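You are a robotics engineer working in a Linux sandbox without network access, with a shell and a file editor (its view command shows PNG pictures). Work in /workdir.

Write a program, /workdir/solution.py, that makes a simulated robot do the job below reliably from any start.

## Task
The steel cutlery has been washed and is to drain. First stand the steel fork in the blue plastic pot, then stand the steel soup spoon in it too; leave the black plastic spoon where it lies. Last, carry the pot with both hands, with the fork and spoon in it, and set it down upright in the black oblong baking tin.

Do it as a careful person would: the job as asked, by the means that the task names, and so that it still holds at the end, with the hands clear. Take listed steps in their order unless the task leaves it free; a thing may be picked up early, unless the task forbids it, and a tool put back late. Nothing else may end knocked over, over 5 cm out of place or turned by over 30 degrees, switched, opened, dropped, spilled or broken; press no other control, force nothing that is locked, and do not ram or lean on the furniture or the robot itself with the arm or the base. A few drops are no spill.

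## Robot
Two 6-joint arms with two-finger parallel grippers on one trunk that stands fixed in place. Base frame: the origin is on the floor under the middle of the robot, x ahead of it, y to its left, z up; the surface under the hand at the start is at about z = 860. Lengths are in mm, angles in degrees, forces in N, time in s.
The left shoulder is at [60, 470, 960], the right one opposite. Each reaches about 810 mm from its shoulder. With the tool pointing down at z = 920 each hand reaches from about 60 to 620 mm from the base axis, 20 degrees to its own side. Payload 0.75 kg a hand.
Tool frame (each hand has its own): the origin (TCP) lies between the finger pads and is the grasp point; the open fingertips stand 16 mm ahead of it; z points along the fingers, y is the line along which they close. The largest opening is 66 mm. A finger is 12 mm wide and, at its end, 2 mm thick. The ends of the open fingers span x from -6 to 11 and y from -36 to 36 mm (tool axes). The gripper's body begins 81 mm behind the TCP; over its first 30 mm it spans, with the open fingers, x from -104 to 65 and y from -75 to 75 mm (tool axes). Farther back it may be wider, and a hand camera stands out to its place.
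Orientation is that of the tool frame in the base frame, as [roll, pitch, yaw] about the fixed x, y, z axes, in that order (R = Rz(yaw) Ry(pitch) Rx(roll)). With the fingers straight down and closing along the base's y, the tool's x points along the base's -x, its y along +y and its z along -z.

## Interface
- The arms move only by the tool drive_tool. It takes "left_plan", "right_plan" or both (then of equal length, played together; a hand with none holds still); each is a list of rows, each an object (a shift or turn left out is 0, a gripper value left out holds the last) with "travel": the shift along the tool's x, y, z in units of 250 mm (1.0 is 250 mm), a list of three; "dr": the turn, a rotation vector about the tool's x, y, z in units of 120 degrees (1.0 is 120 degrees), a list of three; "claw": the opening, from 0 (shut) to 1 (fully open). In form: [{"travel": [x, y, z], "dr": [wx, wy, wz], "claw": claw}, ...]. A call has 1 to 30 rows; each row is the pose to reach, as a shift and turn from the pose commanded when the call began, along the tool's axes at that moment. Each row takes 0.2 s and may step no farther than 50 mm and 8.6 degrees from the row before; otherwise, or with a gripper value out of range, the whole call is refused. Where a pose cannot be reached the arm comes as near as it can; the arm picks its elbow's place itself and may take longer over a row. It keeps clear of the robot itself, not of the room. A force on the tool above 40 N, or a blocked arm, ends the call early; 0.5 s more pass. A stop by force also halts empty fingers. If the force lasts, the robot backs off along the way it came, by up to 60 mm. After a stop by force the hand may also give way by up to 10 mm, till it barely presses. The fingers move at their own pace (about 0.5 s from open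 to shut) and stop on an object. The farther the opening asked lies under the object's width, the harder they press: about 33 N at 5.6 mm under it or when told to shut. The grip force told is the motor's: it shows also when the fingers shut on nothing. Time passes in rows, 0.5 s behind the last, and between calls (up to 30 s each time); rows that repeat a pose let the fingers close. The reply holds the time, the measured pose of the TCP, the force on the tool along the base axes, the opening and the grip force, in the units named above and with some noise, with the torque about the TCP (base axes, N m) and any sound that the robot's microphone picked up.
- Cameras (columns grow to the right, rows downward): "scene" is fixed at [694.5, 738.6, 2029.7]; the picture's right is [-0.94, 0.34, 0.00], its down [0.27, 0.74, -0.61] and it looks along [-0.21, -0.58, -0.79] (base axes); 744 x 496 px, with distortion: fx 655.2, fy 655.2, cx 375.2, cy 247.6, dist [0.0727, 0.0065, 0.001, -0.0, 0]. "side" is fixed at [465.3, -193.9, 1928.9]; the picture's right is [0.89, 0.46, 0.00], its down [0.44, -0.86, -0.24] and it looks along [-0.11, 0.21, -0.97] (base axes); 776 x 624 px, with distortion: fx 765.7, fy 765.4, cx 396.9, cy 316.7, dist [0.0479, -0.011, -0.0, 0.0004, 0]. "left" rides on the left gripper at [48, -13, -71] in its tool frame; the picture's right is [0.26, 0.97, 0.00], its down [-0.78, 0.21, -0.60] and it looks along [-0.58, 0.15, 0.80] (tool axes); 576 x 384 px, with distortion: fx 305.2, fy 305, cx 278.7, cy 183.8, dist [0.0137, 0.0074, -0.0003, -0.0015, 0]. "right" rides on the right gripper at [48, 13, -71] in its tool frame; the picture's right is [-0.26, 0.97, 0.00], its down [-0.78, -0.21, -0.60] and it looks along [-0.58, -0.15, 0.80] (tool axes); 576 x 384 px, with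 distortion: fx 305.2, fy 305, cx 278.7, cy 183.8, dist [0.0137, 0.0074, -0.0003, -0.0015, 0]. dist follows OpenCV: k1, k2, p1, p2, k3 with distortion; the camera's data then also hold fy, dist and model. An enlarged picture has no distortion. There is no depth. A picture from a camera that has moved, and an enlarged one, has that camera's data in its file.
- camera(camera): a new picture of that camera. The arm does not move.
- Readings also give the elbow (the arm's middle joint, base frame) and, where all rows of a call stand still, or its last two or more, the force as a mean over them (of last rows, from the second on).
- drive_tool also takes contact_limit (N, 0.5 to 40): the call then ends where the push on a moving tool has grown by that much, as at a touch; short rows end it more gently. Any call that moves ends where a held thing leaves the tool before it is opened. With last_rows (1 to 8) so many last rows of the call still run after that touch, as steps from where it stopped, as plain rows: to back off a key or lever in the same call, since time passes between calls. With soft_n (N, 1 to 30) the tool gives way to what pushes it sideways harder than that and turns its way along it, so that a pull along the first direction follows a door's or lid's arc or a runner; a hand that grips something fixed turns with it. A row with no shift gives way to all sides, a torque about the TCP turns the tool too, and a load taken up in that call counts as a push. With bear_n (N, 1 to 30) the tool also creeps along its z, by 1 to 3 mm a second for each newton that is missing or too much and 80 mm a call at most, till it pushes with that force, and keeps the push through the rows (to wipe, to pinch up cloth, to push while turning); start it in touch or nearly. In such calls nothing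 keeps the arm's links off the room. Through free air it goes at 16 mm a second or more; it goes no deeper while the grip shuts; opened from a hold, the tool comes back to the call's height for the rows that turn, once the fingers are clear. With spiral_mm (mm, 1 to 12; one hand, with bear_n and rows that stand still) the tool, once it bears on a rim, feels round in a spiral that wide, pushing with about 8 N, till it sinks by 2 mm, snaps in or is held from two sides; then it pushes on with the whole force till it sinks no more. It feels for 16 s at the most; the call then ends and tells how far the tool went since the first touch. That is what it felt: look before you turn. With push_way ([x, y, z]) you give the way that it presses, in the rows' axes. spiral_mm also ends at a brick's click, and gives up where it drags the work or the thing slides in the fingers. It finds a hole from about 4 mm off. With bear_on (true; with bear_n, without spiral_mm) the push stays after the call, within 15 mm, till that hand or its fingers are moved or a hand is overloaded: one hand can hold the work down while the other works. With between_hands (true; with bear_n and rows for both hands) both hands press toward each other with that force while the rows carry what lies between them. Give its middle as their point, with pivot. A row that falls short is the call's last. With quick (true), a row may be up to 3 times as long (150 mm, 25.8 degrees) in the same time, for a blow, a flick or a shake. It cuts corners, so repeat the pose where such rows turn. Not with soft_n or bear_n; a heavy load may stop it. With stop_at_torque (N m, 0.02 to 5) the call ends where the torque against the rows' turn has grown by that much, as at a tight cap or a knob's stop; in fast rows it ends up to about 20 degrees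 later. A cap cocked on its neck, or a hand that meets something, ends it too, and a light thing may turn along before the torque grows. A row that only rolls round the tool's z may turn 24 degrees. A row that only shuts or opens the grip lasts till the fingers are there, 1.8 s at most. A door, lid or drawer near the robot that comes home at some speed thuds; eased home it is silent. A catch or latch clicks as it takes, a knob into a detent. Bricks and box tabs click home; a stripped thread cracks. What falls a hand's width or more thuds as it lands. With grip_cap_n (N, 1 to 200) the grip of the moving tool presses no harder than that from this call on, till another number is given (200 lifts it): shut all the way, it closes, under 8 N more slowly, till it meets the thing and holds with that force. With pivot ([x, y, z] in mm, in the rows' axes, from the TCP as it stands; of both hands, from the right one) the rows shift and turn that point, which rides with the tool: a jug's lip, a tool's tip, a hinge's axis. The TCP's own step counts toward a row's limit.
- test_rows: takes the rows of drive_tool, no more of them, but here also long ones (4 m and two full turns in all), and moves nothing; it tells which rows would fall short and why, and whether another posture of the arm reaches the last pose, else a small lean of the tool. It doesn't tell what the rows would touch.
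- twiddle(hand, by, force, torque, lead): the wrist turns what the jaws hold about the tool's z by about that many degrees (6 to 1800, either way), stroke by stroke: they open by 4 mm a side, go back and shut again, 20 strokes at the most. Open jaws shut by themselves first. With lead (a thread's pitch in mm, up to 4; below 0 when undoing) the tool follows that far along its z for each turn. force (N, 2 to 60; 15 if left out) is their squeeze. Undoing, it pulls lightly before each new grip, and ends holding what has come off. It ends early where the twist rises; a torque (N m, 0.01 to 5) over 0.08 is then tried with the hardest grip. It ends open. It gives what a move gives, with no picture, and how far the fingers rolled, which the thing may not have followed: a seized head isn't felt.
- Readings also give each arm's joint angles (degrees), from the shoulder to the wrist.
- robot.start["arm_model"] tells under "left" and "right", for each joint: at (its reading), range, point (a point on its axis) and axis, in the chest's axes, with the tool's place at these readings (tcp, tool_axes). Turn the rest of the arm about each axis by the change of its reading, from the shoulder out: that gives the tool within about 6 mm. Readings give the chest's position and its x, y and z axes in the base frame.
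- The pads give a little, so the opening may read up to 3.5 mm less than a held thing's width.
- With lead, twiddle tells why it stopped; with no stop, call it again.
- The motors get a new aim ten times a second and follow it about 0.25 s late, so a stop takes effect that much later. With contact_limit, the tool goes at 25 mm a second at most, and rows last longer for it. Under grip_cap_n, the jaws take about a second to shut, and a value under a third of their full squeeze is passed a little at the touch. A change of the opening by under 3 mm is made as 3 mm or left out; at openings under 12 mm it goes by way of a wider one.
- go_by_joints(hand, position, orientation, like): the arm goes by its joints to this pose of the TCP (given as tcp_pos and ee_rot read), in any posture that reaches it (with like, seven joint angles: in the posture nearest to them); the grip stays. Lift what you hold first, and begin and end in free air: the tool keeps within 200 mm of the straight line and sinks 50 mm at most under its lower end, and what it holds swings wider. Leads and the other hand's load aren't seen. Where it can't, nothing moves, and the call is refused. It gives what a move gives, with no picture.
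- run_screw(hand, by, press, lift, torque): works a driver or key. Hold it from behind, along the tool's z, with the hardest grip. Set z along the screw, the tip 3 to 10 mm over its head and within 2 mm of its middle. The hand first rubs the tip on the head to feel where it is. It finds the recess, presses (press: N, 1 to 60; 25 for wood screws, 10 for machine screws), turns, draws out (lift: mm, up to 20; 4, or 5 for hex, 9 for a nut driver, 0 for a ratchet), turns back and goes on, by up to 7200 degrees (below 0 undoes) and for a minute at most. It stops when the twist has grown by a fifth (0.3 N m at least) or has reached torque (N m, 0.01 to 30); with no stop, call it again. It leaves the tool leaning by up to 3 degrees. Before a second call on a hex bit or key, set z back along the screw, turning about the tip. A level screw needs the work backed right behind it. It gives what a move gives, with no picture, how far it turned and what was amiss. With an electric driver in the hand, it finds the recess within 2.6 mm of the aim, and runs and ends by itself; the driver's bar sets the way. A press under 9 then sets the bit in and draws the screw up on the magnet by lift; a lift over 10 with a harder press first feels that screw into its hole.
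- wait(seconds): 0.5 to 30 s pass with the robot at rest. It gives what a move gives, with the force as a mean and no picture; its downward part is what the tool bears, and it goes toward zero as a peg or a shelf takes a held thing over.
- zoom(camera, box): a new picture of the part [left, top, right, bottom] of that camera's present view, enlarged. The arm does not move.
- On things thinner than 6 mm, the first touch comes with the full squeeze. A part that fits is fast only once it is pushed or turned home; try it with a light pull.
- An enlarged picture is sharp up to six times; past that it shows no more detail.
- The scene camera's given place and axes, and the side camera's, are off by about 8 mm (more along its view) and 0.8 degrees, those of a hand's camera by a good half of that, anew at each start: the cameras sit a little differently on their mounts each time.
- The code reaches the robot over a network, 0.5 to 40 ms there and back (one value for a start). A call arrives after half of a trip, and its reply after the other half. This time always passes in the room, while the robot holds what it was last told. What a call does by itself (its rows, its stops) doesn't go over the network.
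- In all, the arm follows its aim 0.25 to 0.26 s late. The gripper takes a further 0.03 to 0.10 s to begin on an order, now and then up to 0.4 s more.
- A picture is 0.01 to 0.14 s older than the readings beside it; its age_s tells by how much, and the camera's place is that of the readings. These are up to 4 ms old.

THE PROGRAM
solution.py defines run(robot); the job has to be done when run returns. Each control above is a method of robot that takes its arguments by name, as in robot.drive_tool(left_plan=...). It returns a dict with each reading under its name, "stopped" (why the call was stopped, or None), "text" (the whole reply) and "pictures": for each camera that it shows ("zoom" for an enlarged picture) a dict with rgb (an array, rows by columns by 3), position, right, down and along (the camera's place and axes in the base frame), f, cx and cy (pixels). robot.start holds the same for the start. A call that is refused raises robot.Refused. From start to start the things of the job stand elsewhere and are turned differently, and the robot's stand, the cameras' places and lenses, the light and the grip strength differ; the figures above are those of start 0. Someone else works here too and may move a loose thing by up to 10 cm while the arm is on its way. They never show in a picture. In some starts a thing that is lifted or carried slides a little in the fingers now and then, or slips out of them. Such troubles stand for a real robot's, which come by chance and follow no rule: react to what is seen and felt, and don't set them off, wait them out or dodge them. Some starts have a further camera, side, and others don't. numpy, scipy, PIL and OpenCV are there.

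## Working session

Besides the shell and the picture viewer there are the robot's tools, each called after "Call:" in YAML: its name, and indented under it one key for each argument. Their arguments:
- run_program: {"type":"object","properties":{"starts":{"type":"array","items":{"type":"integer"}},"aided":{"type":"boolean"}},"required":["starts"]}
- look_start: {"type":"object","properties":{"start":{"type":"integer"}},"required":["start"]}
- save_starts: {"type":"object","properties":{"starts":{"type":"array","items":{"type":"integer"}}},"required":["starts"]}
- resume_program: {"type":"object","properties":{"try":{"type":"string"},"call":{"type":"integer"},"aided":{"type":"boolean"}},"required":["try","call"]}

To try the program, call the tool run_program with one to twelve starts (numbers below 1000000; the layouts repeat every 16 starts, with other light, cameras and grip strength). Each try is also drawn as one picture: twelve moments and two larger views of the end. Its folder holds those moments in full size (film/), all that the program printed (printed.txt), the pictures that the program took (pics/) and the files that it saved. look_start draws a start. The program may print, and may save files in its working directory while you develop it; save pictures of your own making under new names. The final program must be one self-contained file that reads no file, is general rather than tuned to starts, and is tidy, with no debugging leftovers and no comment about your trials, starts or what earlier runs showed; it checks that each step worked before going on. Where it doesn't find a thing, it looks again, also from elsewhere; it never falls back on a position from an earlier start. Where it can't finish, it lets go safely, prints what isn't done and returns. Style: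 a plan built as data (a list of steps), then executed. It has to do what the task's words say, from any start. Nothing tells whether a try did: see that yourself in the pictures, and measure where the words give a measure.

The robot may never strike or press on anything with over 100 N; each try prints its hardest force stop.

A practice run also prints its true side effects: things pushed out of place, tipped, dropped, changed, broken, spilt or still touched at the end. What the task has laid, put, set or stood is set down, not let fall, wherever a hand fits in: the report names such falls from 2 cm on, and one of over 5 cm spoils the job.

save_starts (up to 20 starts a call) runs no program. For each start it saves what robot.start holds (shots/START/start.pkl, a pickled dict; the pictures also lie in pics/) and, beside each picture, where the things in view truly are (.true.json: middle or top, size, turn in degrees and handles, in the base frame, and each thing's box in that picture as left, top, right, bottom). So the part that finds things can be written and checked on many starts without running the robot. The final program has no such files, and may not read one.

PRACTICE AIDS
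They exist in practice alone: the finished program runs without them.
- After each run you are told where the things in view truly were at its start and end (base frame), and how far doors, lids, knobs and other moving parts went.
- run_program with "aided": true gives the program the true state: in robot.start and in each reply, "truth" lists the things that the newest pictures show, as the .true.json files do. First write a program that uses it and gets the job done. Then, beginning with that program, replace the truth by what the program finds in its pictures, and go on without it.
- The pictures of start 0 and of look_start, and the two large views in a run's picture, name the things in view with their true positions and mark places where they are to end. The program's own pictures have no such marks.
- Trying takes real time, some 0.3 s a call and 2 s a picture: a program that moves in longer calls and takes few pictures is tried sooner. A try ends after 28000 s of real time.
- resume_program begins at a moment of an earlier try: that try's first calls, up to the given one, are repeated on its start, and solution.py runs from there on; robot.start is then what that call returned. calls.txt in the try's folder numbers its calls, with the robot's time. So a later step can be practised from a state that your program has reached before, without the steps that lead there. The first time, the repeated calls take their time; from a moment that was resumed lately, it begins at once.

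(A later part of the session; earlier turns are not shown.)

View /workdir/tmp/a.png

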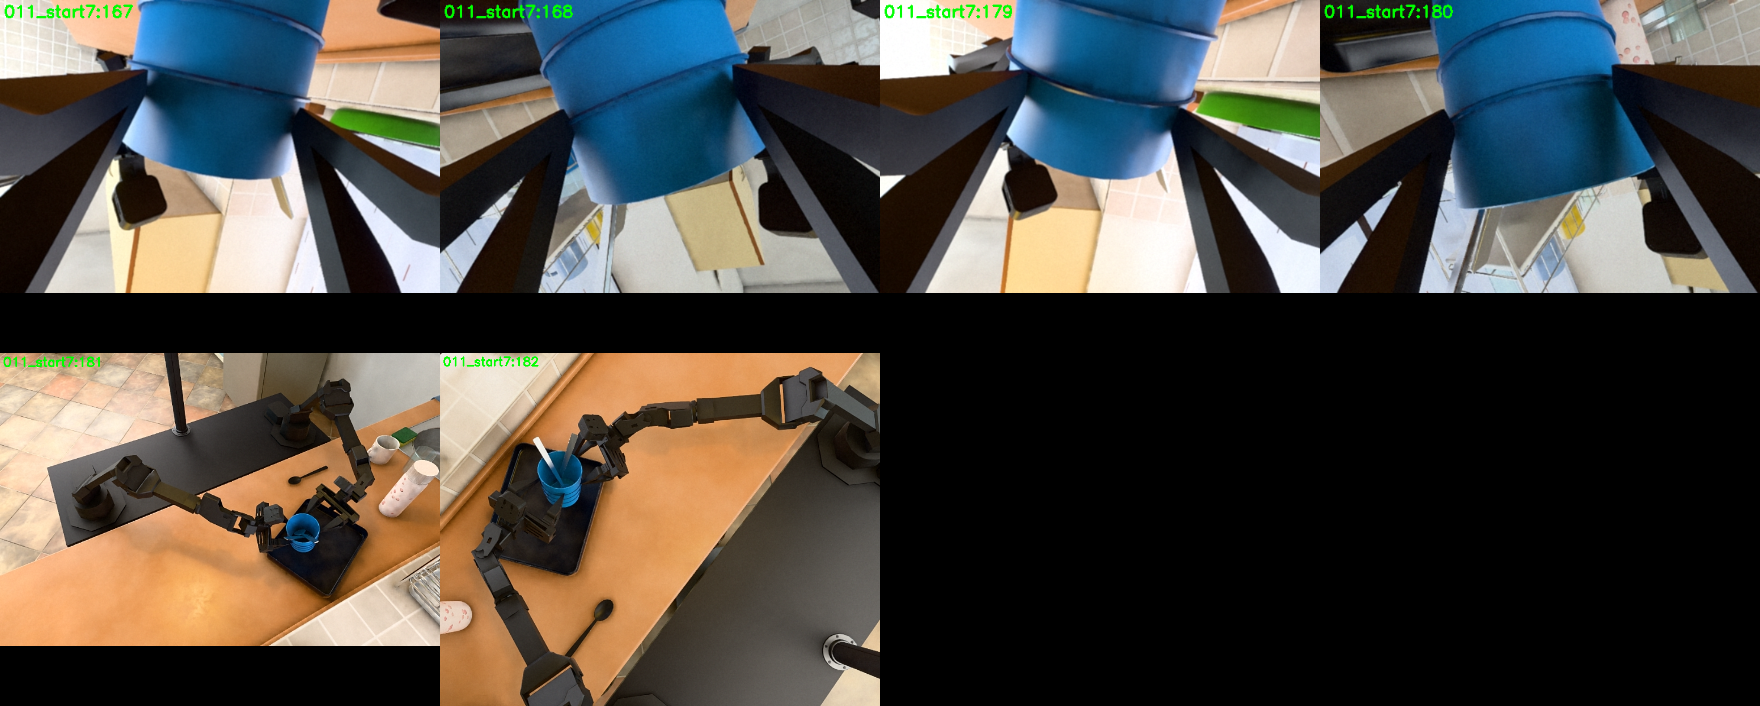

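```bash
cd /workdir && wc -l src/*.py && cat src/a_head.py src/b_vision.py
```

```text
  140 src/a_head.py
  344 src/b_vision.py
  334 src/c_arm.py
  578 src/d_job.py
   76 src/z_dev.py
 1472 total
"""Stand the steel fork and the steel soup spoon in the blue pot, then carry the pot
with both hands into the baking tin.

The fixed cameras tell roughly where things are.  Every touch is then aimed with the
hand's own camera, because only that shares the errors of the arm's readings.
Lengths are in mm, angles in degrees, forces in N.
"""
from collections import Counter
from copy import copy
from dataclasses import dataclass, field, replace
from itertools import product
from typing import Callable

import cv2
import numpy as np
from scipy.fft import irfft2, rfft2
from scipy.optimize import least_squares
from scipy.spatial import ConvexHull, cKDTree
from scipy.spatial.transform import Rotation

COUNTER_Z = 860.0
WORK_AREA = (150.0, 780.0, -480.0, 520.0)      # x from, x to, y from, y to
HANDS = ("left", "right")
UP = np.array([0.0, 0.0, 1.0])

PIECE_LENGTH = 190.0
PIECE_TOP = 5.0                                # a lying handle's upper face over the counter
POT_HEIGHT = 115.0
POT_FLOOR = 7.0
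POT_PROFILE = ((0.0, 39.8), (23.0, 43.0), (46.0, 45.3), (69.0, 46.8), (92.0, 47.7), (115.0, 47.5))
POT_RADIUS = 48.0
TIN_HALF = np.array([150.0, 120.0])
TIN_HEIGHT = 35.0
FINGERTIP = 16.0                               # ahead of the TCP
FULL_GAP = 66.0


class Setback(Exception):
    """A step did not work out as planned; it may be tried again."""


# ---------------------------------------------------------------- geometry

def turn(*rotvec):
    return Rotation.from_rotvec(np.radians(rotvec)).as_matrix()


def turn_of(matrix):
    return np.degrees(Rotation.from_matrix(matrix).as_rotvec())


def level(heading):
    """The level unit vector with this heading."""
    return np.array([np.cos(np.radians(heading)), np.sin(np.radians(heading)), 0.0])


def heading_of(vector):
    return float(np.degrees(np.arctan2(vector[1], vector[0])))


def wrapped(angle):
    return (angle + 180.0) % 360.0 - 180.0


def norm(vector, axis=-1):
    return np.linalg.norm(vector, axis=axis)


@dataclass
class Pose:
    at: np.ndarray
    axes: np.ndarray = field(default_factory=lambda: np.eye(3))

    def place(self, points):
        return np.asarray(points, float) @ self.axes.T + self.at

    def then(self, other):
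        return Pose(self.place(other.at), self.axes @ other.axes)

    def inverse(self):
        return Pose(-self.at @ self.axes, self.axes.T)

    def shifted(self, shift):
        return Pose(self.at + shift, self.axes)

    def toward(self, other, share):
        swing = turn(*turn_of(other.axes @ self.axes.T) * share)
        return Pose(self.at + (other.at - self.at) * share, swing @ self.axes)

    @property
    def heading(self):
        return heading_of(self.axes[:, 0])

    @property
    def tilt(self):
        return float(np.degrees(np.arccos(np.clip(self.axes[2, 2], -1.0, 1.0))))


def on_counter(x, y, heading=0.0, height=0.0):
    return Pose(np.array([x, y, COUNTER_Z + height]), turn(0, 0, heading))


def ring(radius, height, count=36):
    angles = np.linspace(0, 2 * np.pi, count, endpoint=False)
    return np.stack([radius * np.cos(angles), radius * np.sin(angles), np.full(count, height)], 1)


def rounded_box(half, corner, height):
    circle = ring(corner, height, 24) @ turn(0, 0, 7.5).T
    return circle + np.sign(circle) * [*(half - corner), 0.0]


def mirrored(side):
    """A closed flat outline, anticlockwise, from the half of it that has y > 0."""
    side = np.asarray(side, float)
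    return np.pad(np.vstack([side * [1, -1], side[::-1]]), ((0, 0), (0, 1)))


def bowl(middle, length, width):
    angles = np.radians(np.linspace(168, 6, 14))
    return list(zip(middle + length * np.cos(angles), width * np.sin(angles)))


# A piece of cutlery has its origin at the end of its handle and its x toward its head.
HANDLE = [(0, 5.0), (2.5, 7.3), (38, 7.3), (134, 3.2)]
OUTLINES = {
    "fork": mirrored(HANDLE + [(150.5, 12.3), (159, 12.3), (190, 11.3)]),
    "spoon": mirrored(HANDLE + bowl(162, 28, 19.2)),
}
PIECE_PARTS = {kind: (outline[outline[:, 0] < 135], outline[outline[:, 0] > 133]) for kind, outline in OUTLINES.items()}
# The pot and the tin have their origin in the middle of their foot.
POT_BODY = np.vstack([ring(radius, height) for height, radius in POT_PROFILE])
TIN_BODY = np.vstack([rounded_box(TIN_HALF, 25.0, TIN_HEIGHT), rounded_box(TIN_HALF - 4, 21.0, 2.0)])
# Sections through a finger, from its tip back: x from, x to, y from and y to (both beyond the pad), z.
FINGER_SECTIONS = ((-2.2, 8.4, 0.0, 0.2, 16.0), (-12.5, 14.4, 2.7, 13.6, -14.0), (-27.0, 23.0, 6.4, 32.0, -55.0))


def finger_body(side, gap):
    return np.array([(x, side * (0.518 * gap + y), z) for *spans, z in FINGER_SECTIONS
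                     for x in spans[:2] for y in spans[2:]])

# ---------------------------------------------------------------- vision

class View:
    """A picture together with the geometry of its camera."""

    def __init__(self, picture):
        self.rgb = np.asarray(picture["rgb"], np.float32)
        self.eye = np.array(picture["position"], float)
        self.axes = np.array([picture["right"], picture["down"], picture["along"]], float)
        self.focal = np.array([picture["f"], picture.get("fy", picture["f"])], float)
        self.middle = np.array([picture["cx"], picture["cy"]], float)
        self.dist = np.array(picture.get("dist", np.zeros(5)), float)
        self.clear = np.ones(self.rgb.shape[:2], np.float32)
        self.logs = np.log(cv2.GaussianBlur(self.rgb, (0, 0), 0.7) + 10.0)

    def project(self, points):
        local = (np.asarray(points, float) - self.eye) @ self.axes.T
        flat = np.clip(local[..., :2] / np.maximum(local[..., 2:], 1.0), -4.0, 4.0)
        x, y = flat[..., 0], flat[..., 1]
        k1, k2, p1, p2, k3 = self.dist
        r2 = np.minimum(x * x + y * y, 2.0)
        gain = 1 + r2 * (k1 + r2 * (k2 + r2 * k3))
        bent = np.stack([x * gain + 2 * p1 * x * y + p2 * (r2 + 2 * x * x),
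                         y * gain + 2 * p2 * x * y + p1 * (r2 + 2 * y * y)], -1)
        return bent * self.focal + self.middle

    def at_height(self, pixel, z):
        """Where the ray of a pixel meets the level plane at z."""
        flat = cv2.undistortPoints(np.array([[(pixel - self.middle) / self.focal]]), np.eye(3), self.dist)
        ray = np.append(flat.ravel(), 1.0) @ self.axes
        return self.eye + ray * (z - self.eye[2]) / ray[2]

    def scale_at(self, point):
        """Pixels to a millimetre at this point."""
        return self.focal[0] / max((point - self.eye) @ self.axes[2], 30.0)

    def silhouette(self, points):
        mask = np.zeros(self.clear.shape, np.uint8)
        cv2.fillConvexPoly(mask, cv2.convexHull(np.round(self.project(points)).astype(np.int32)), 1)
        return mask

    def hide(self, points, margin):
        """Leave out of account what a convex body covers, and so many pixels round it."""
        size = 2 * int(margin) + 1
        self.clear[cv2.dilate(self.silhouette(points), np.ones((size, size), np.uint8)) > 0] = 0.0

    def without(self, bodies, margin):
        twin = copy(self)
        twin.clear = self.clear.copy()
        for points in bodies:
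            twin.hide(points, margin)
        return twin


def sample(image, pixels):
    pixels = np.asarray(pixels, np.float32)
    return cv2.remap(image, pixels[..., 0], pixels[..., 1], cv2.INTER_LINEAR)


def is_blue(rgb):
    red, green, blue = np.moveaxis(rgb, -1, 0)
    return (blue > 1.45 * red + 12) & (green > 0.3 * blue) & (blue > 0.95 * green) & (blue > 40)


def is_orange(rgb):
    red, green, blue = np.moveaxis(rgb, -1, 0)
    return (red > 70) & (green < 0.84 * red) & (green > 0.42 * red) & (blue < 0.88 * green)


# How much an edge looks like that of a thing, from the logarithms of the colours on its two sides.

def pot_edge(inside, outside):
    step = inside - outside
    bluer = (step[..., 2] - step[..., 0]) * (outside[..., 2] - outside[..., 0] < 0.45)
    return np.clip(bluer, 0.0, None) * (inside[..., 2] > inside[..., 0] - 0.05)


def dark_edge(inside, outside):
    return np.clip(outside.max(-1) - inside.max(-1), 0.0, None) * (inside.max(-1) < 4.95)


def steel_edge(inside, outside):
    step = inside - outside
    on_orange = outside[..., 0] - outside[..., 1] > 0.14
    return np.where(on_orange, np.clip(4.0 * (step[..., 1] - step[..., 0]), 0.0, None), 0.4 * norm(step))


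def border_points(view, pose, corners, count):
    """Points spread along a closed outline, in the thing's axes, each with a second one a little on."""
    ends = np.roll(corners, -1, 0)
    lengths = np.sqrt(norm(view.project(pose.place(ends)) - view.project(pose.place(corners)))
                      * norm(ends - corners))
    reached = np.cumsum(lengths)
    marks = (np.arange(count) + 0.5) / count * reached[-1]
    edge = np.searchsorted(reached, marks)
    along = (ends - corners)[edge]
    points = ends[edge] - along * ((reached[edge] - marks) / lengths[edge])[:, None]
    return points, points + along / norm(along)[:, None] * 0.1


def body_border(body, count=160):
    def border(view, pose):
        return border_points(view, pose, body[ConvexHull(view.project(pose.place(body))).vertices], count)
    return border


def piece_border(kind):
    def border(view, pose):
        corners = OUTLINES[kind]
        if (view.eye - pose.at) @ pose.axes[:, 2] > 0:
            corners = corners[::-1]
        return border_points(view, pose, corners, 220)
    return border


def edge_profiles(view, pose, border, edge, reach):
    """The strength of the edge at each pixel step across a thing's border."""
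    points, onward = border(view, pose)
    pixels = view.project(pose.place(points))
    along = view.project(pose.place(onward)) - pixels
    outward = along[:, ::-1] * [1, -1] / (norm(along)[:, None] + 1e-9)
    steps = np.arange(-reach - 2, reach + 3)
    lines = pixels[:, None] + steps[:, None] * outward[:, None]
    colours, clear = sample(view.logs, lines), sample(view.clear, lines) > 0.99
    strength = edge(colours[:, :-4], colours[:, 4:]) + edge(colours[:, 1:-3], colours[:, 3:-1])
    clear = clear[:, :-4] & clear[:, 4:]
    return points, pixels, outward, strength * clear, clear[:, reach]


@dataclass
class Fit:
    pose: Pose
    seen: float          # the share of the border that is in clear view
    support: float       # the share of that where the picture has its edge

    def good(self, seen=0.35, support=0.6):
        return self.seen >= seen and self.support >= support


def best_of(fits, **least):
    """The pose of the best supported fit that is good, or None."""
    fit = max((fit for fit in fits if fit.good(**least)), key=lambda fit: fit.support * fit.seen, default=None)
    return fit and fit.pose


def fit_outline(view, guess, border, edge, spread, reaches, pivot=(0.0, 0.0, 0.0)):
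    """Fit a thing's border to the edges in a picture.

    spread: how far it may be from the guess, along and about its own axes at the pivot.
    reaches: how far to seek the edges in each round, in mm.
    """
    spread, pivot = np.array(spread, float), np.array(pivot, float)

    def posed(change):
        swing = turn(*change[3:] * spread[3:])
        return guess.then(Pose(pivot + change[:3] * spread[:3] - swing @ pivot, swing))

    change = np.zeros(6)
    scale = view.scale_at(guess.place(pivot))
    for reach_mm in reaches:
        reach = max(int(round(reach_mm * scale)), 3)
        points, pixels, outward, strength, clear = edge_profiles(view, posed(change), border, edge, reach)
        steps = np.arange(-reach, reach + 1)
        best = np.argmax(strength / (1 + (steps / reach) ** 2), 1)
        found = strength[np.arange(len(best)), best] > 0.3
        if found.sum() < 12:
            return Fit(guess, float(clear.mean()), 0.0)
        weights = strength[found] ** 2 * (np.abs(np.arange(len(steps)) - best[found, None]) <= 1)
        targets = pixels[found] + outward[found] * (weights @ steps / weights.sum(1))[:, None]

        def misses(change):
            gaps = view.project(posed(change).place(points[found])) - targets
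            return (gaps * outward[found]).sum(1)

        def costs(change, slack=max(reach / 4, 1.0)):
            miss = misses(change) / slack
            return np.append(0.8 * np.sign(miss) * np.sqrt(np.log1p(miss * miss)), change)

        change = least_squares(costs, change, max_nfev=15).x
    close = np.abs(misses(change)) < max(1.6, 0.9 * scale)
    return Fit(posed(change), float(clear.mean()), float((close & clear[found]).sum() / max(clear.sum(), 1)))


class Overhead:
    """What a view shows of a level plane, as a map with x down its rows and y along its columns."""

    def __init__(self, view, area, height, pitch):
        self.corner, self.pitch, self.height = np.array(area[::2]), pitch, height
        x, y = np.meshgrid(np.arange(*area[:2], pitch), np.arange(*area[2:], pitch), indexing="ij")
        pixels = view.project(np.stack([x, y, np.full_like(x, COUNTER_Z + height)], -1))
        self.rgb = sample(cv2.GaussianBlur(view.rgb, (0, 0), 0.7), pixels)
        self.clear = (sample(view.clear, pixels) > 0.99) & ~is_blue(self.rgb)

    def classes(self):
        """Maps of what is steel and of what is black: 1 where it is, -1 where it isn't, 0 where unknown."""
        logs = np.log(self.rgb + 8.0)
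        tones = np.dstack([logs[..., 1] - logs[..., 0], logs[..., 1]])
        bare = counter = is_orange(self.rgb) & self.clear
        if counter.sum() < 100:
            return np.zeros(bare.shape, np.float32), np.zeros(bare.shape, np.float32)
        for width in (25.0, 12.0, 8.0):
            weight = bare.astype(np.float32)[..., None]
            total = cv2.GaussianBlur(np.dstack([tones * weight, weight]), (0, 0), width / self.pitch)
            usual = (total[..., :2] + 1e-3 * np.median(tones[counter], 0)) / (total[..., 2:] + 1e-3)
            paler, brighter = np.moveaxis(tones - usual, -1, 0)
            bare = counter & (paler < 0.04)
        dark = np.clip((-0.62 - brighter) / 0.25, 0.0, 1.0)
        steel = np.clip((paler - 0.03) / 0.05, 0.0, 1.0) * (1 - dark)
        return tuple(((2 * share - 1) * self.clear).astype(np.float32) for share in (steel, dark))

    def search(self, evidence, outline, band, headings, keep=3):
        """The best places of a flat outline: evidence in a band within it and none in a band around."""
        middle = (outline.max(0) + outline.min(0)) / 2
        half = int((norm(outline - middle).max() + band) / self.pitch) + 2
        shape = [cv2.getOptimalDFTSize(size + half + 1) for size in np.maximum(evidence.shape, half)]
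        spectrum = rfft2(evidence, shape)
        best = np.full(evidence.shape, -1.0, np.float32)
        best_heading = np.zeros(evidence.shape, np.float32)
        for heading in headings:
            corners = ((outline - middle) @ turn(0, 0, heading).T)[:, 1::-1] / self.pitch + half
            inside = np.zeros((2 * half + 1,) * 2, np.uint8)
            cv2.fillPoly(inside, [np.round(corners * 16).astype(np.int32)], 1, shift=4)
            within, around = (part * (cv2.distanceTransform(part, cv2.DIST_L2, 3) * self.pitch < band)
                              for part in (inside, 1 - inside))
            kernel = (within / within.sum() - around / around.sum()).astype(np.float32) / 2
            score = irfft2(spectrum * rfft2(kernel[::-1, ::-1], shape), shape)
            score = score[half:half + best.shape[0], half:half + best.shape[1]]
            best_heading[score > best] = heading
            best = np.maximum(best, score)
        places = []
        for _ in range(keep):
            cell = np.unravel_index(best.argmax(), best.shape)
            centre = on_counter(*self.corner + np.array(cell) * self.pitch, best_heading[cell], self.height)
            places.append((float(best[cell]), centre.then(Pose(-middle * [1, 1, 0]))))
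            cv2.circle(best, (int(cell[1]), int(cell[0])), int(45 / self.pitch), -1.0, -1)
        return places


def area_round(point, half):
    return point[0] - half, point[0] + half, point[1] - half, point[1] + half


def middle_of(piece):
    return piece.place([PIECE_LENGTH / 2, 0, 0])


def reversed_piece(piece):
    return piece.then(Pose(np.array([PIECE_LENGTH, 0.0, 0.0]), turn(0, 0, 180)))


def spot_pot(view, area=WORK_AREA):
    """Roughly where the pot stands: the blue patch over the counter that is nearest to its size."""
    mask = cv2.morphologyEx((is_blue(view.rgb) * view.clear).astype(np.uint8), cv2.MORPH_CLOSE,
                            np.ones((7, 7), np.uint8))
    count, _, stats, centres = cv2.connectedComponentsWithStats(mask)
    places = []
    for size, centre in zip(stats[1:, cv2.CC_STAT_AREA], centres[1:]):
        x, y, _ = view.at_height(centre, COUNTER_Z + 0.58 * POT_HEIGHT)
        if size > 80 and area[0] < x < area[1] and area[2] < y < area[3]:
            pot = on_counter(x, y)
            share = size / max((view.silhouette(pot.place(POT_BODY)) * view.clear).sum(), 1)
            places.append((min(share, 1 / share), pot))
    share, pot = max(places, key=lambda place: place[0], default=(0.0, None))
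    return pot if share > 0.3 else None


def fit_pot(view, guess, spread=(30, 30, 0.3, 0.1, 0.1, 0.01), reaches=(20, 12, 6, 3, 2)):
    return fit_outline(view, guess, body_border(POT_BODY), pot_edge, spread, reaches, (0, 0, POT_HEIGHT / 2))


def pot_near(view, guess):
    """The pot as a hand camera shows it near a guess, though the fingers hide much of it; or None."""
    worth = (2.0 * is_blue(view.rgb) - 1.0) * view.clear
    for pitch in (14.0, 5.0):
        guess = max((guess.shifted([pitch * x, pitch * y, 0.0]) for x, y in product(range(-3, 4), repeat=2)),
                    key=lambda pot: worth[view.silhouette(pot.place(POT_BODY)) > 0].sum() - norm(pot.at - guess.at))
    fits = [fit_pot(view, guess.shifted(UP * z), (12, 12, 10, 3, 3, 0.01), (9, 5, 3, 2, 1.5)) for z in (0, -10, 10)]
    return best_of(fits, seen=0.15, support=0.6)


def pot_mismatch(view, pot):
    """The share of the pixels in and just around a pot's expected outline that gainsay it."""
    inner, outer, near = (view.silhouette(pot.place(POT_BODY * [scale, scale, 1.0])) * view.clear > 0
                          for scale in (0.72, 1.28, 2.0))
    blue = is_blue(view.rgb)
    wrong = (inner & ~blue & (view.rgb.max(-1) > 45)).sum() + (near & ~outer & blue).sum()
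    return wrong / (inner.sum() + 400.0)


def fit_tin(view, guess, reaches=(14, 8, 4, 3)):
    return fit_outline(view, guess, body_border(TIN_BODY, 240), dark_edge, (20, 20, 1, 0.5, 0.5, 6), reaches)


def find_tin(view):
    """The tin, by its black rim on the counter."""
    overhead = Overhead(view, (WORK_AREA[0], WORK_AREA[1] + 80, *WORK_AREA[2:]), 0.7 * TIN_HEIGHT, 3.0)
    bright = overhead.rgb.max(-1)
    counter = is_orange(overhead.rgb) & (bright > 0.6 * np.percentile(bright, 80))
    evidence = np.where(counter, -1.0, bright < 0.45 * np.percentile(bright, 80)) * overhead.clear
    places = overhead.search(evidence.astype(np.float32), rounded_box(TIN_HALF, 25.0, 0.0), 14.0, range(0, 180, 3))
    fits = [fit_tin(view, on_counter(*tin.at[:2], tin.heading)) for score, tin in places if score > 0.25]
    return best_of(fits, seen=0.4, support=0.55)


def piece_places(view, kind, area, pitch=1.5):
    """The places that look most like this piece of steel cutlery, best first."""
    overhead = Overhead(view, area, PIECE_TOP, pitch)
    places = overhead.search(overhead.classes()[0], OUTLINES[kind], 9.0, range(0, 360, 3), keep=4)
    return [piece for score, piece in places if score > 0.25]


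def fit_piece(view, kind, guess, spread=(15, 15, 6, 2, 2, 8), reaches=(8, 4, 2, 1.5, 1.5), pivot=(60, 0, 0)):
    return fit_outline(view, guess, piece_border(kind), steel_edge, spread, reaches, pivot)


def recognise(view, kind, guess):
    """Fit a piece near the guess; None unless its outline suits better than the other piece's."""
    fits = {name: max((fit_piece(view, name, pose) for pose in (guess, reversed_piece(guess))),
                      key=lambda fit: fit.support) for name in OUTLINES}
    fit = fits[kind]
    return fit.pose if fit.good(0.5, 0.55) and fit.support == max(each.support for each in fits.values()) else None


def clutter_beside(view, piece):
    """Points of other things that lie beside a piece's handle, in the piece's axes."""
    overhead = Overhead(view, area_round(piece.place([50, 0, 0]), 90.0), PIECE_TOP, 1.5)
    covered = cv2.morphologyEx((np.maximum(*overhead.classes()) > 0).astype(np.uint8), cv2.MORPH_OPEN,
                               np.ones((3, 3), np.uint8))
    points = overhead.corner + np.argwhere(covered) * overhead.pitch
    points = (points - piece.at[:2]) @ turn(0, 0, piece.heading)[:2, :2]
    return points[np.abs(points[:, 1]) > 12.0]


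def fit_fingers(view, tool, gap):
    """Where the tool is by the look of its fingertips."""
    def border(view, pose):
        parts = [body_border(finger_body(side, gap)[:8], 240)(view, pose) for side in (-1, 1)]
        points, onward = (np.vstack(part) for part in zip(*parts))
        return points[points[:, 2] > -10], onward[points[:, 2] > -10]

    fits = [fit_outline(view, tool.then(Pose(np.array([x, 0.0, z]))), border, dark_edge, (6, 4, 7, 0.3, 0.3, 0.4),
                        (8, 4, 2, 1, 1), (0, 0, FINGERTIP)) for x, z in ((0, 0), *product((-4, 4), (-7, 7)))]
    return max(fits, key=lambda fit: fit.support)
```

```bash
cd /workdir && cat src/c_arm.py
```

```text
# ---------------------------------------------------------------- arms

def box_points(*spans, pitch=14.0):
    grids = [np.linspace(low, high, int(np.ceil((high - low) / pitch)) + 1) for low, high in spans]
    return np.array(list(product(*grids)))


# The hand without its fingers, in tool axes: rail, carriage, motor, housing and camera.
HAND_BODY = np.vstack([
    box_points((-22, 22), (-76, 76), (-102, -76)),
    box_points((-36, 33), (-40, 40), (-104, -90)),
    box_points((-38, 28), (-28, 28), (-200, -104), pitch=22),
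    box_points((-116, -36), (-24, 24), (-142, -103), pitch=18),
    box_points((22, 66), (-23, 23), (-96, -68)),
])
LINK_RADIUS = 48.0
TOUCH_STEP = 1.6
STIFFNESS = np.array([2.8, 5.0, 6.0, 1.5, 2.5, 1.0])       # N m for a degree, shoulder to wrist


def hand_points(gap):
    fingers = [finger_body(side, gap).reshape(-1, 4, 3) for side in (-1, 1)]
    return np.vstack([HAND_BODY] + [np.linspace(a, b, 6).reshape(-1, 3)
                                    for finger in fingers for a, b in zip(finger, finger[1:])])


def about(axis, angle):
    c, s = np.cos(np.radians(angle)), np.sin(np.radians(angle))
    if axis == "z":
        return np.array([[c, -s, 0], [s, c, 0], [0, 0, 1]])
    return np.array([[c, 0, s], [0, 1, 0], [-s, 0, c]])


def pointing(heading, pitch=0.0):
    """Tool axes with the fingers down and -x toward the heading, then swung toward it by pitch."""
    return about("z", heading) @ about("y", 180.0 - pitch)


class Arm:
    """One arm's kinematics, and what was last asked of it."""

    def __init__(self, hand, start):
        model = start["arm_model"][hand]
        chest = Pose(np.array(start["chest position"]), np.array(start["chest axes"]).T)
        shoulder, elbow, wrist, tcp = chest.place([model["point"][i] for i in (1, 3, 5)] + [model["tcp"]])
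        self.hand, self.side = hand, 1.0 if hand == "right" else -1.0
        self.shoulder = shoulder
        self.upper, self.fore, self.tool = norm(elbow - shoulder), norm(wrist - elbow), norm(tcp - wrist)
        self.crank = np.degrees(np.arccos((elbow - shoulder)[2] / self.upper)) - model["at"][1]
        self.limits = np.delete(np.array(model["range"]), 2, 0)
        self.read(start)
        self.forget_aim()
        self.claw = 1.0

    def read(self, reply):
        axes = Rotation.from_euler("xyz", reply[self.hand + "_ee_rot"], degrees=True).as_matrix()
        self.pose = Pose(np.array(reply[self.hand + "_tcp_pos"], float), axes)
        self.joints = np.delete(np.array(reply[self.hand + "_joint angles"], float), 2)
        self.gap = reply[self.hand + "_finger_gap"]

    def forget_aim(self):
        """After a stop the robot is commanded to where it is."""
        self.command, self.aim = self.pose, self.joints
        self.sense, self.push = np.zeros(6), np.zeros(3)

    def skeleton(self, joints):
        """The elbow, the wrist and the tool's pose."""
        waist = about("z", self.side * joints[0])
        elbow = self.shoulder + waist @ about("y", joints[1] + self.crank)[:, 2] * self.upper
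        axes = waist @ about("y", joints[1] + joints[2])
        wrist = elbow + axes[:, 2] * self.fore
        axes = axes @ about("z", self.side * joints[3]) @ about("y", joints[4]) @ about("z", self.side * joints[5])
        return elbow, wrist, Pose(wrist + axes[:, 2] * self.tool, axes)

    def forward(self, joints):
        return self.skeleton(joints)[2]

    def stretch(self, pose):
        return norm(pose.at - pose.axes[:, 2] * self.tool - self.shoulder)

    def inverse(self, pose):
        """The joint angles for a pose, elbow up and wrist bent forward; None where out of reach."""
        way = pose.at - pose.axes[:, 2] * self.tool - self.shoulder
        far = norm(way)
        if not 90.0 < far < self.upper + self.fore - 4.0:
            return None
        slope = np.arccos(way[2] / far)
        upper = slope - np.arccos((self.upper ** 2 + far ** 2 - self.fore ** 2) / (2 * self.upper * far))
        fore = slope + np.arccos((self.fore ** 2 + far ** 2 - self.upper ** 2) / (2 * self.fore * far))
        waist, upper, fore = heading_of(way), np.degrees(upper) - self.crank, np.degrees(fore)
        rest = (about("z", waist) @ about("y", fore)).T @ pose.axes
        roll, bend, spin = np.degrees([np.arctan2(rest[1, 2], rest[0, 2]), np.arccos(np.clip(rest[2, 2], -1, 1)),
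                                       np.arctan2(rest[2, 1], -rest[2, 0])])
        return np.array([self.side * waist, upper, fore - upper, self.side * roll, bend, self.side * spin])

    def leeway(self, poses):
        """The fewest degrees that the joints keep from their limits and from a straight wrist."""
        joints = [self.inverse(pose) for pose in poses]
        if any(each is None for each in joints) or np.abs(np.diff(joints, axis=0)).max(initial=0) > 90:
            return -90.0
        joints = np.array(joints)
        return min((joints - self.limits[:, 0]).min(), (self.limits[:, 1] - joints).min(), joints[:, 4].min() - 7)

    def lag(self, joints):
        """How far the joints rest from their command: sag by gravity, and friction against the last motion."""
        upper, fore = np.radians([joints[1] + self.crank, joints[1] + joints[2]])
        outward = self.forward(joints).axes[:, 2] @ level(self.side * joints[0])
        load = np.sin(upper) + 0.6 * np.sin(fore) + 0.1 * outward
        sag = np.array([0.0, 0.17 + 1.03 * load, 0.4, 0.0, 0.06, 0.0])
        friction = np.array([0.14, 0.52 + 0.52 * load, 0.37, 0.14, 0.22, 0.1])
        return sag - 0.92 * friction * self.sense

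    def command_for(self, joints):
        """The pose to command so that the arm comes to these joint angles, pressing with self.push."""
        self.sense = np.clip(self.sense + (joints - self.aim) / 0.06, -1.0, 1.0)
        self.aim = joints
        offset = -self.lag(joints)
        if self.push.any():
            at = self.forward(joints).at
            levers = np.array([self.forward(joints + step).at - at for step in np.eye(6) * 0.1]) / np.radians(100.0)
            offset += levers @ self.push / STIFFNESS
        return self.forward(np.clip(joints + offset, *self.limits.T))

    def line(self, goal, step):
        """Joint angles along the straight way from the present aim to a pose."""
        begin = self.forward(self.aim)
        count = int(max(norm(goal.at - begin.at) / step, norm(turn_of(goal.axes @ begin.axes.T)) / 5.0)) + 1
        path = [self.inverse(begin.toward(goal, share)) for share in np.linspace(0, 1, count + 1)[1:]]
        if any(joints is None for joints in path) or np.abs(np.diff([self.aim, *path], axis=0)).max() > 60:
            raise Setback(f"the {self.hand} hand cannot reach that far")
        return path

    def links(self, joints):
        elbow, wrist, _ = self.skeleton(joints)
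        return np.vstack([np.linspace(self.shoulder, elbow, 8)[3:], np.linspace(elbow, wrist, 10)])


@dataclass
class Room:
    """What is known to stand in the hands' way."""
    pot: Pose = None
    tin: Pose = None
    standing: dict = field(default_factory=dict)           # kind of piece: the heading of its lean

    def shifted(self, shift):
        return replace(self, pot=self.pot and self.pot.shifted(shift), tin=self.tin and self.tin.shifted(shift))

    def clearance(self, points):
        gaps = [np.full(len(points), 200.0)]
        if self.pot is not None:
            local = points - self.pot.at
            gaps.append(outside(norm(local[:, :2]) - POT_RADIUS, local[:, 2] - POT_HEIGHT))
            for heading in self.standing.values():
                handle = np.linspace(level(heading) * 40 + UP * POT_HEIGHT, level(heading) * 72 + UP * 178, 5)
                gaps.append(norm(local[:, None] - handle).min(1) - 22.0)
        if self.tin is not None:
            local = self.tin.inverse().place(points)
            gaps.append(outside(*(np.abs(local[:, :2]) - TIN_HALF).T, local[:, 2] - TIN_HEIGHT))
        return np.min(gaps, 0)


def outside(*excesses):
    """The signed distance from a solid, from how far a point lies beyond each of its bounds."""
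    excesses = np.stack(excesses, -1)
    return norm(np.maximum(excesses, 0.0)) + np.minimum(excesses.max(-1), 0.0)


class Rig:
    """The robot's two arms and its cameras."""

    def __init__(self, robot):
        self.robot = robot
        self.arms = {hand: Arm(hand, robot.start) for hand in HANDS}
        self.fixed_cameras = [name for name in ("scene", "side") if name in robot.start["pictures"]]
        self.wide = {name: View(robot.start["pictures"][name]) for name in self.fixed_cameras}
        self.mount_errors = {hand: [] for hand in HANDS}
        for hand, arm in self.arms.items():
            self.hand_view(arm, robot.start["pictures"][hand])

    def other(self, arm):
        return self.arms["left" if arm.hand == "right" else "right"]

    def drive(self, paths, claw=None, hold=1, **options):
        """Play joint paths, one to an arm, together."""
        count = max(len(path) for path in paths.values())
        commands = {}
        for arm, path in paths.items():
            path = np.array([arm.aim, *path])
            marks = np.linspace(0, len(path) - 1, count + 1)
            path = np.array([np.interp(marks, np.arange(len(path)), column) for column in path.T]).T
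            first = path[0] + np.clip(path[1] - path[0], -0.13, 0.13)      # takes up the friction
            commands[arm] = [arm.command] + [arm.command_for(joints) for joints in (first, *path[1:])]
            arm.claw = arm.claw if claw is None else float(np.clip(claw, 0.0, 1.0))
        rows = []
        for index in range(count + 1):
            steps = [poses[index].inverse().then(poses[index + 1]) for poses in commands.values()]
            parts = int(max(max(norm(step.at) / 45.0, norm(turn_of(step.axes)) / 8.0) for step in steps)) + 1
            rows += [{arm: poses[index].toward(poses[index + 1], (part + 1) / parts) for arm, poses in commands.items()}
                     for part in range(parts)]
        rows += rows[-1:] * hold
        for begin in range(0, len(rows), 30):
            self.send(rows[begin:begin + 30], options)

    def send(self, rows, options):
        plans = {}
        for arm in rows[0]:
            steps = [arm.command.inverse().then(row[arm]) for row in rows]
            plans[arm.hand + "_plan"] = [{"travel": (step.at / 250.0).tolist(), "claw": arm.claw,
                                          "dr": (turn_of(step.axes) / 120.0).tolist()} for step in steps]
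        reply = self.robot.drive_tool(**plans, **options)
        for arm in self.arms.values():
            arm.read(reply)
        for arm, pose in rows[-1].items():
            arm.command = pose
            if reply["stopped"]:
                arm.forget_aim()
        if reply["stopped"]:
            raise Setback(reply["stopped"])

    def move(self, goals, step=25.0, **options):
        """Go straight to a pose with each of these arms."""
        self.drive({arm: arm.line(goal, step) for arm, goal in goals.items()}, **options)

    def settle(self, goals, step=15.0, within=2.0, **options):
        """Go straight to the poses, and make up for what the readings show to be missing."""
        self.move(goals, step, **options)
        for _ in range(2):
            misses = {arm: goal.at - arm.pose.at for arm, goal in goals.items()}
            if max(norm(miss) for miss in misses.values()) < within:
                break
            self.move({arm: arm.forward(arm.aim).shifted(np.clip(miss, -6, 6)) for arm, miss in misses.items()})

    def grip(self, arms, claw, **options):
        self.drive({arm: [arm.aim] for arm in arms}, claw=claw, hold=5, **options)

    def lower_to_touch(self, arms, farthest):
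        """Go down in small steps till the readings no longer follow; tells whether that happened."""
        heights = [np.mean([arm.pose.at[2] for arm in arms])]
        for _ in range(int(farthest / TOUCH_STEP)):
            self.move({arm: arm.forward(arm.aim).shifted(-TOUCH_STEP * UP) for arm in arms}, hold=0)
            heights.append(np.mean([arm.pose.at[2] for arm in arms]))
            if len(heights) > 3 and heights[-4] - heights[-1] < TOUCH_STEP:
                return True
        return False

    def hover(self, arm, height):
        """Lift off what the hand touches and come down again till it reads this much above it."""
        goal = arm.pose.at[2] + height
        self.move({arm: arm.forward(arm.aim).shifted((height + 9.0) * UP)}, step=5.0, hold=0)
        for _ in range(10):
            above = arm.pose.at[2] - goal
            if above < 0.3:
                break
            self.move({arm: arm.forward(arm.aim).shifted(-min(0.6 * above + 0.2, 3.0) * UP)}, hold=0)

    def rise(self, arm, height, **options):
        """Go straight up to this height, or as near to it as the joints allow."""
        here = arm.forward(arm.aim)
        poses = [here.shifted(UP * lift) for lift in np.arange(height - here.at[2], 0.0, -15.0)]
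        goal = next((pose for pose in poses if arm.leeway([pose]) > 3.0 and arm.stretch(pose) < 580.0), None)
        if goal is not None:
            self.move({arm: goal}, **options)

    def path_clearance(self, arm, path, room, load=()):
        """The least distance of the arm, its hand and its load from the room and from the other arm."""
        other = self.other(arm)
        bodies = ((cKDTree(other.forward(other.aim).place(hand_points(FULL_GAP))), 10.0),
                  (cKDTree(other.links(other.aim)), LINK_RADIUS + 10.0))
        shape = np.vstack([hand_points(arm.gap), *load])
        hand = np.vstack([arm.forward(joints).place(shape) for joints in path])
        links = np.vstack([arm.links(joints) for joints in path])
        gaps = []
        for points, radius in ((hand, 0.0), (links, LINK_RADIUS)):
            gaps += [room.clearance(points).min() - radius, points[:, 2].min() - COUNTER_Z - radius]
            gaps += [tree.query(points, distance_upper_bound=200.0)[0].min() - girth - radius for tree, girth in bodies]
        return min(gaps)

    def route(self, arm, begin, end, room, load=()):
        """A path through joint space, arched as high as it needs to be, and its clearance."""
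        span = np.abs(end - begin)
        count = int(max(span[:3].max() / 3.0, span[3:].sum() / 7.0, 3))
        shares = (1 - np.cos(np.linspace(0, np.pi, int(1.3 * count) + 1)))[:, None] / 2
        wanted = min(self.path_clearance(arm, [begin, end], room, load) - 3.0, 40.0)
        routes = []
        for arch in (0.0, 8.0, 16.0, 26.0):
            path = begin + (end - begin) * shares - arch * np.sqrt(np.sin(np.pi * shares).clip(0)) * np.eye(6)[1]
            path = np.clip(path, *(arm.limits + [2.0, -2.0]).T)
            routes.append((self.path_clearance(arm, path[::2], room, load), path[1:]))
            if routes[-1][0] >= wanted:
                break
        return max(routes, key=lambda route: route[0])

    def travel(self, arm, goal, room, load=(), **options):
        """Go through free air to a pose, however the wrist has to turn for it."""
        end = arm.inverse(goal)
        if end is None:
            raise Setback(f"the {arm.hand} hand cannot reach that far")
        clearance, path = self.route(arm, arm.aim, end, room, load)
        if clearance < min(8.0, self.path_clearance(arm, [arm.aim], room, load) - 3.0):
            raise Setback(f"no clear way for the {arm.hand} hand")
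        self.drive({arm: path}, **options)

    def anchor(self, arm):
        """Give the present command again as an absolute pose, so that no error stays in the relative ones."""
        angles = Rotation.from_matrix(arm.command.axes).as_euler("xyz", degrees=True)
        arm.read(self.robot.go_by_joints(hand=arm.hand, position=arm.command.at.tolist(), orientation=angles.tolist(),
                                         like=np.insert(arm.aim, 2, 0.0).tolist()))

    def look(self, camera):
        picture = self.robot.camera(camera=camera)["pictures"][camera]
        return self.hand_view(self.arms[camera], picture) if camera in HANDS else View(picture)

    def look_closely(self, camera, points):
        """An enlarged picture of these points from a fixed camera; None if they are out of its view."""
        wide = self.wide[camera]
        pixels, size = wide.project(points), wide.clear.shape[::-1]
        low, high = np.clip([pixels.min(0), pixels.max(0)], 0, size).astype(int)
        if (high - low).min() < 20:
            return None
        return View(self.robot.zoom(camera=camera, box=[*low.tolist(), *high.tolist()])["pictures"]["zoom"])

    def hand_view(self, arm, picture):
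        """A hand camera's view, set right by where it shows the fingertips, with the fingers left out."""
        view, errors = View(picture), self.mount_errors[arm.hand]
        if arm.gap > 30.0 and len(errors) < 5:
            fit = fit_fingers(view, arm.pose, arm.gap)
            if fit.good(0.9, 0.93):
                errors.append(arm.pose.inverse().then(fit.pose).place([0, 0, FINGERTIP]) - [0, 0, FINGERTIP])
        if errors:
            view.eye -= arm.pose.axes @ np.median(errors, 0)
        for side in (-1, 1):
            view.hide(arm.pose.place(finger_body(side, arm.gap)), 6 if errors else 16)
        return view
```

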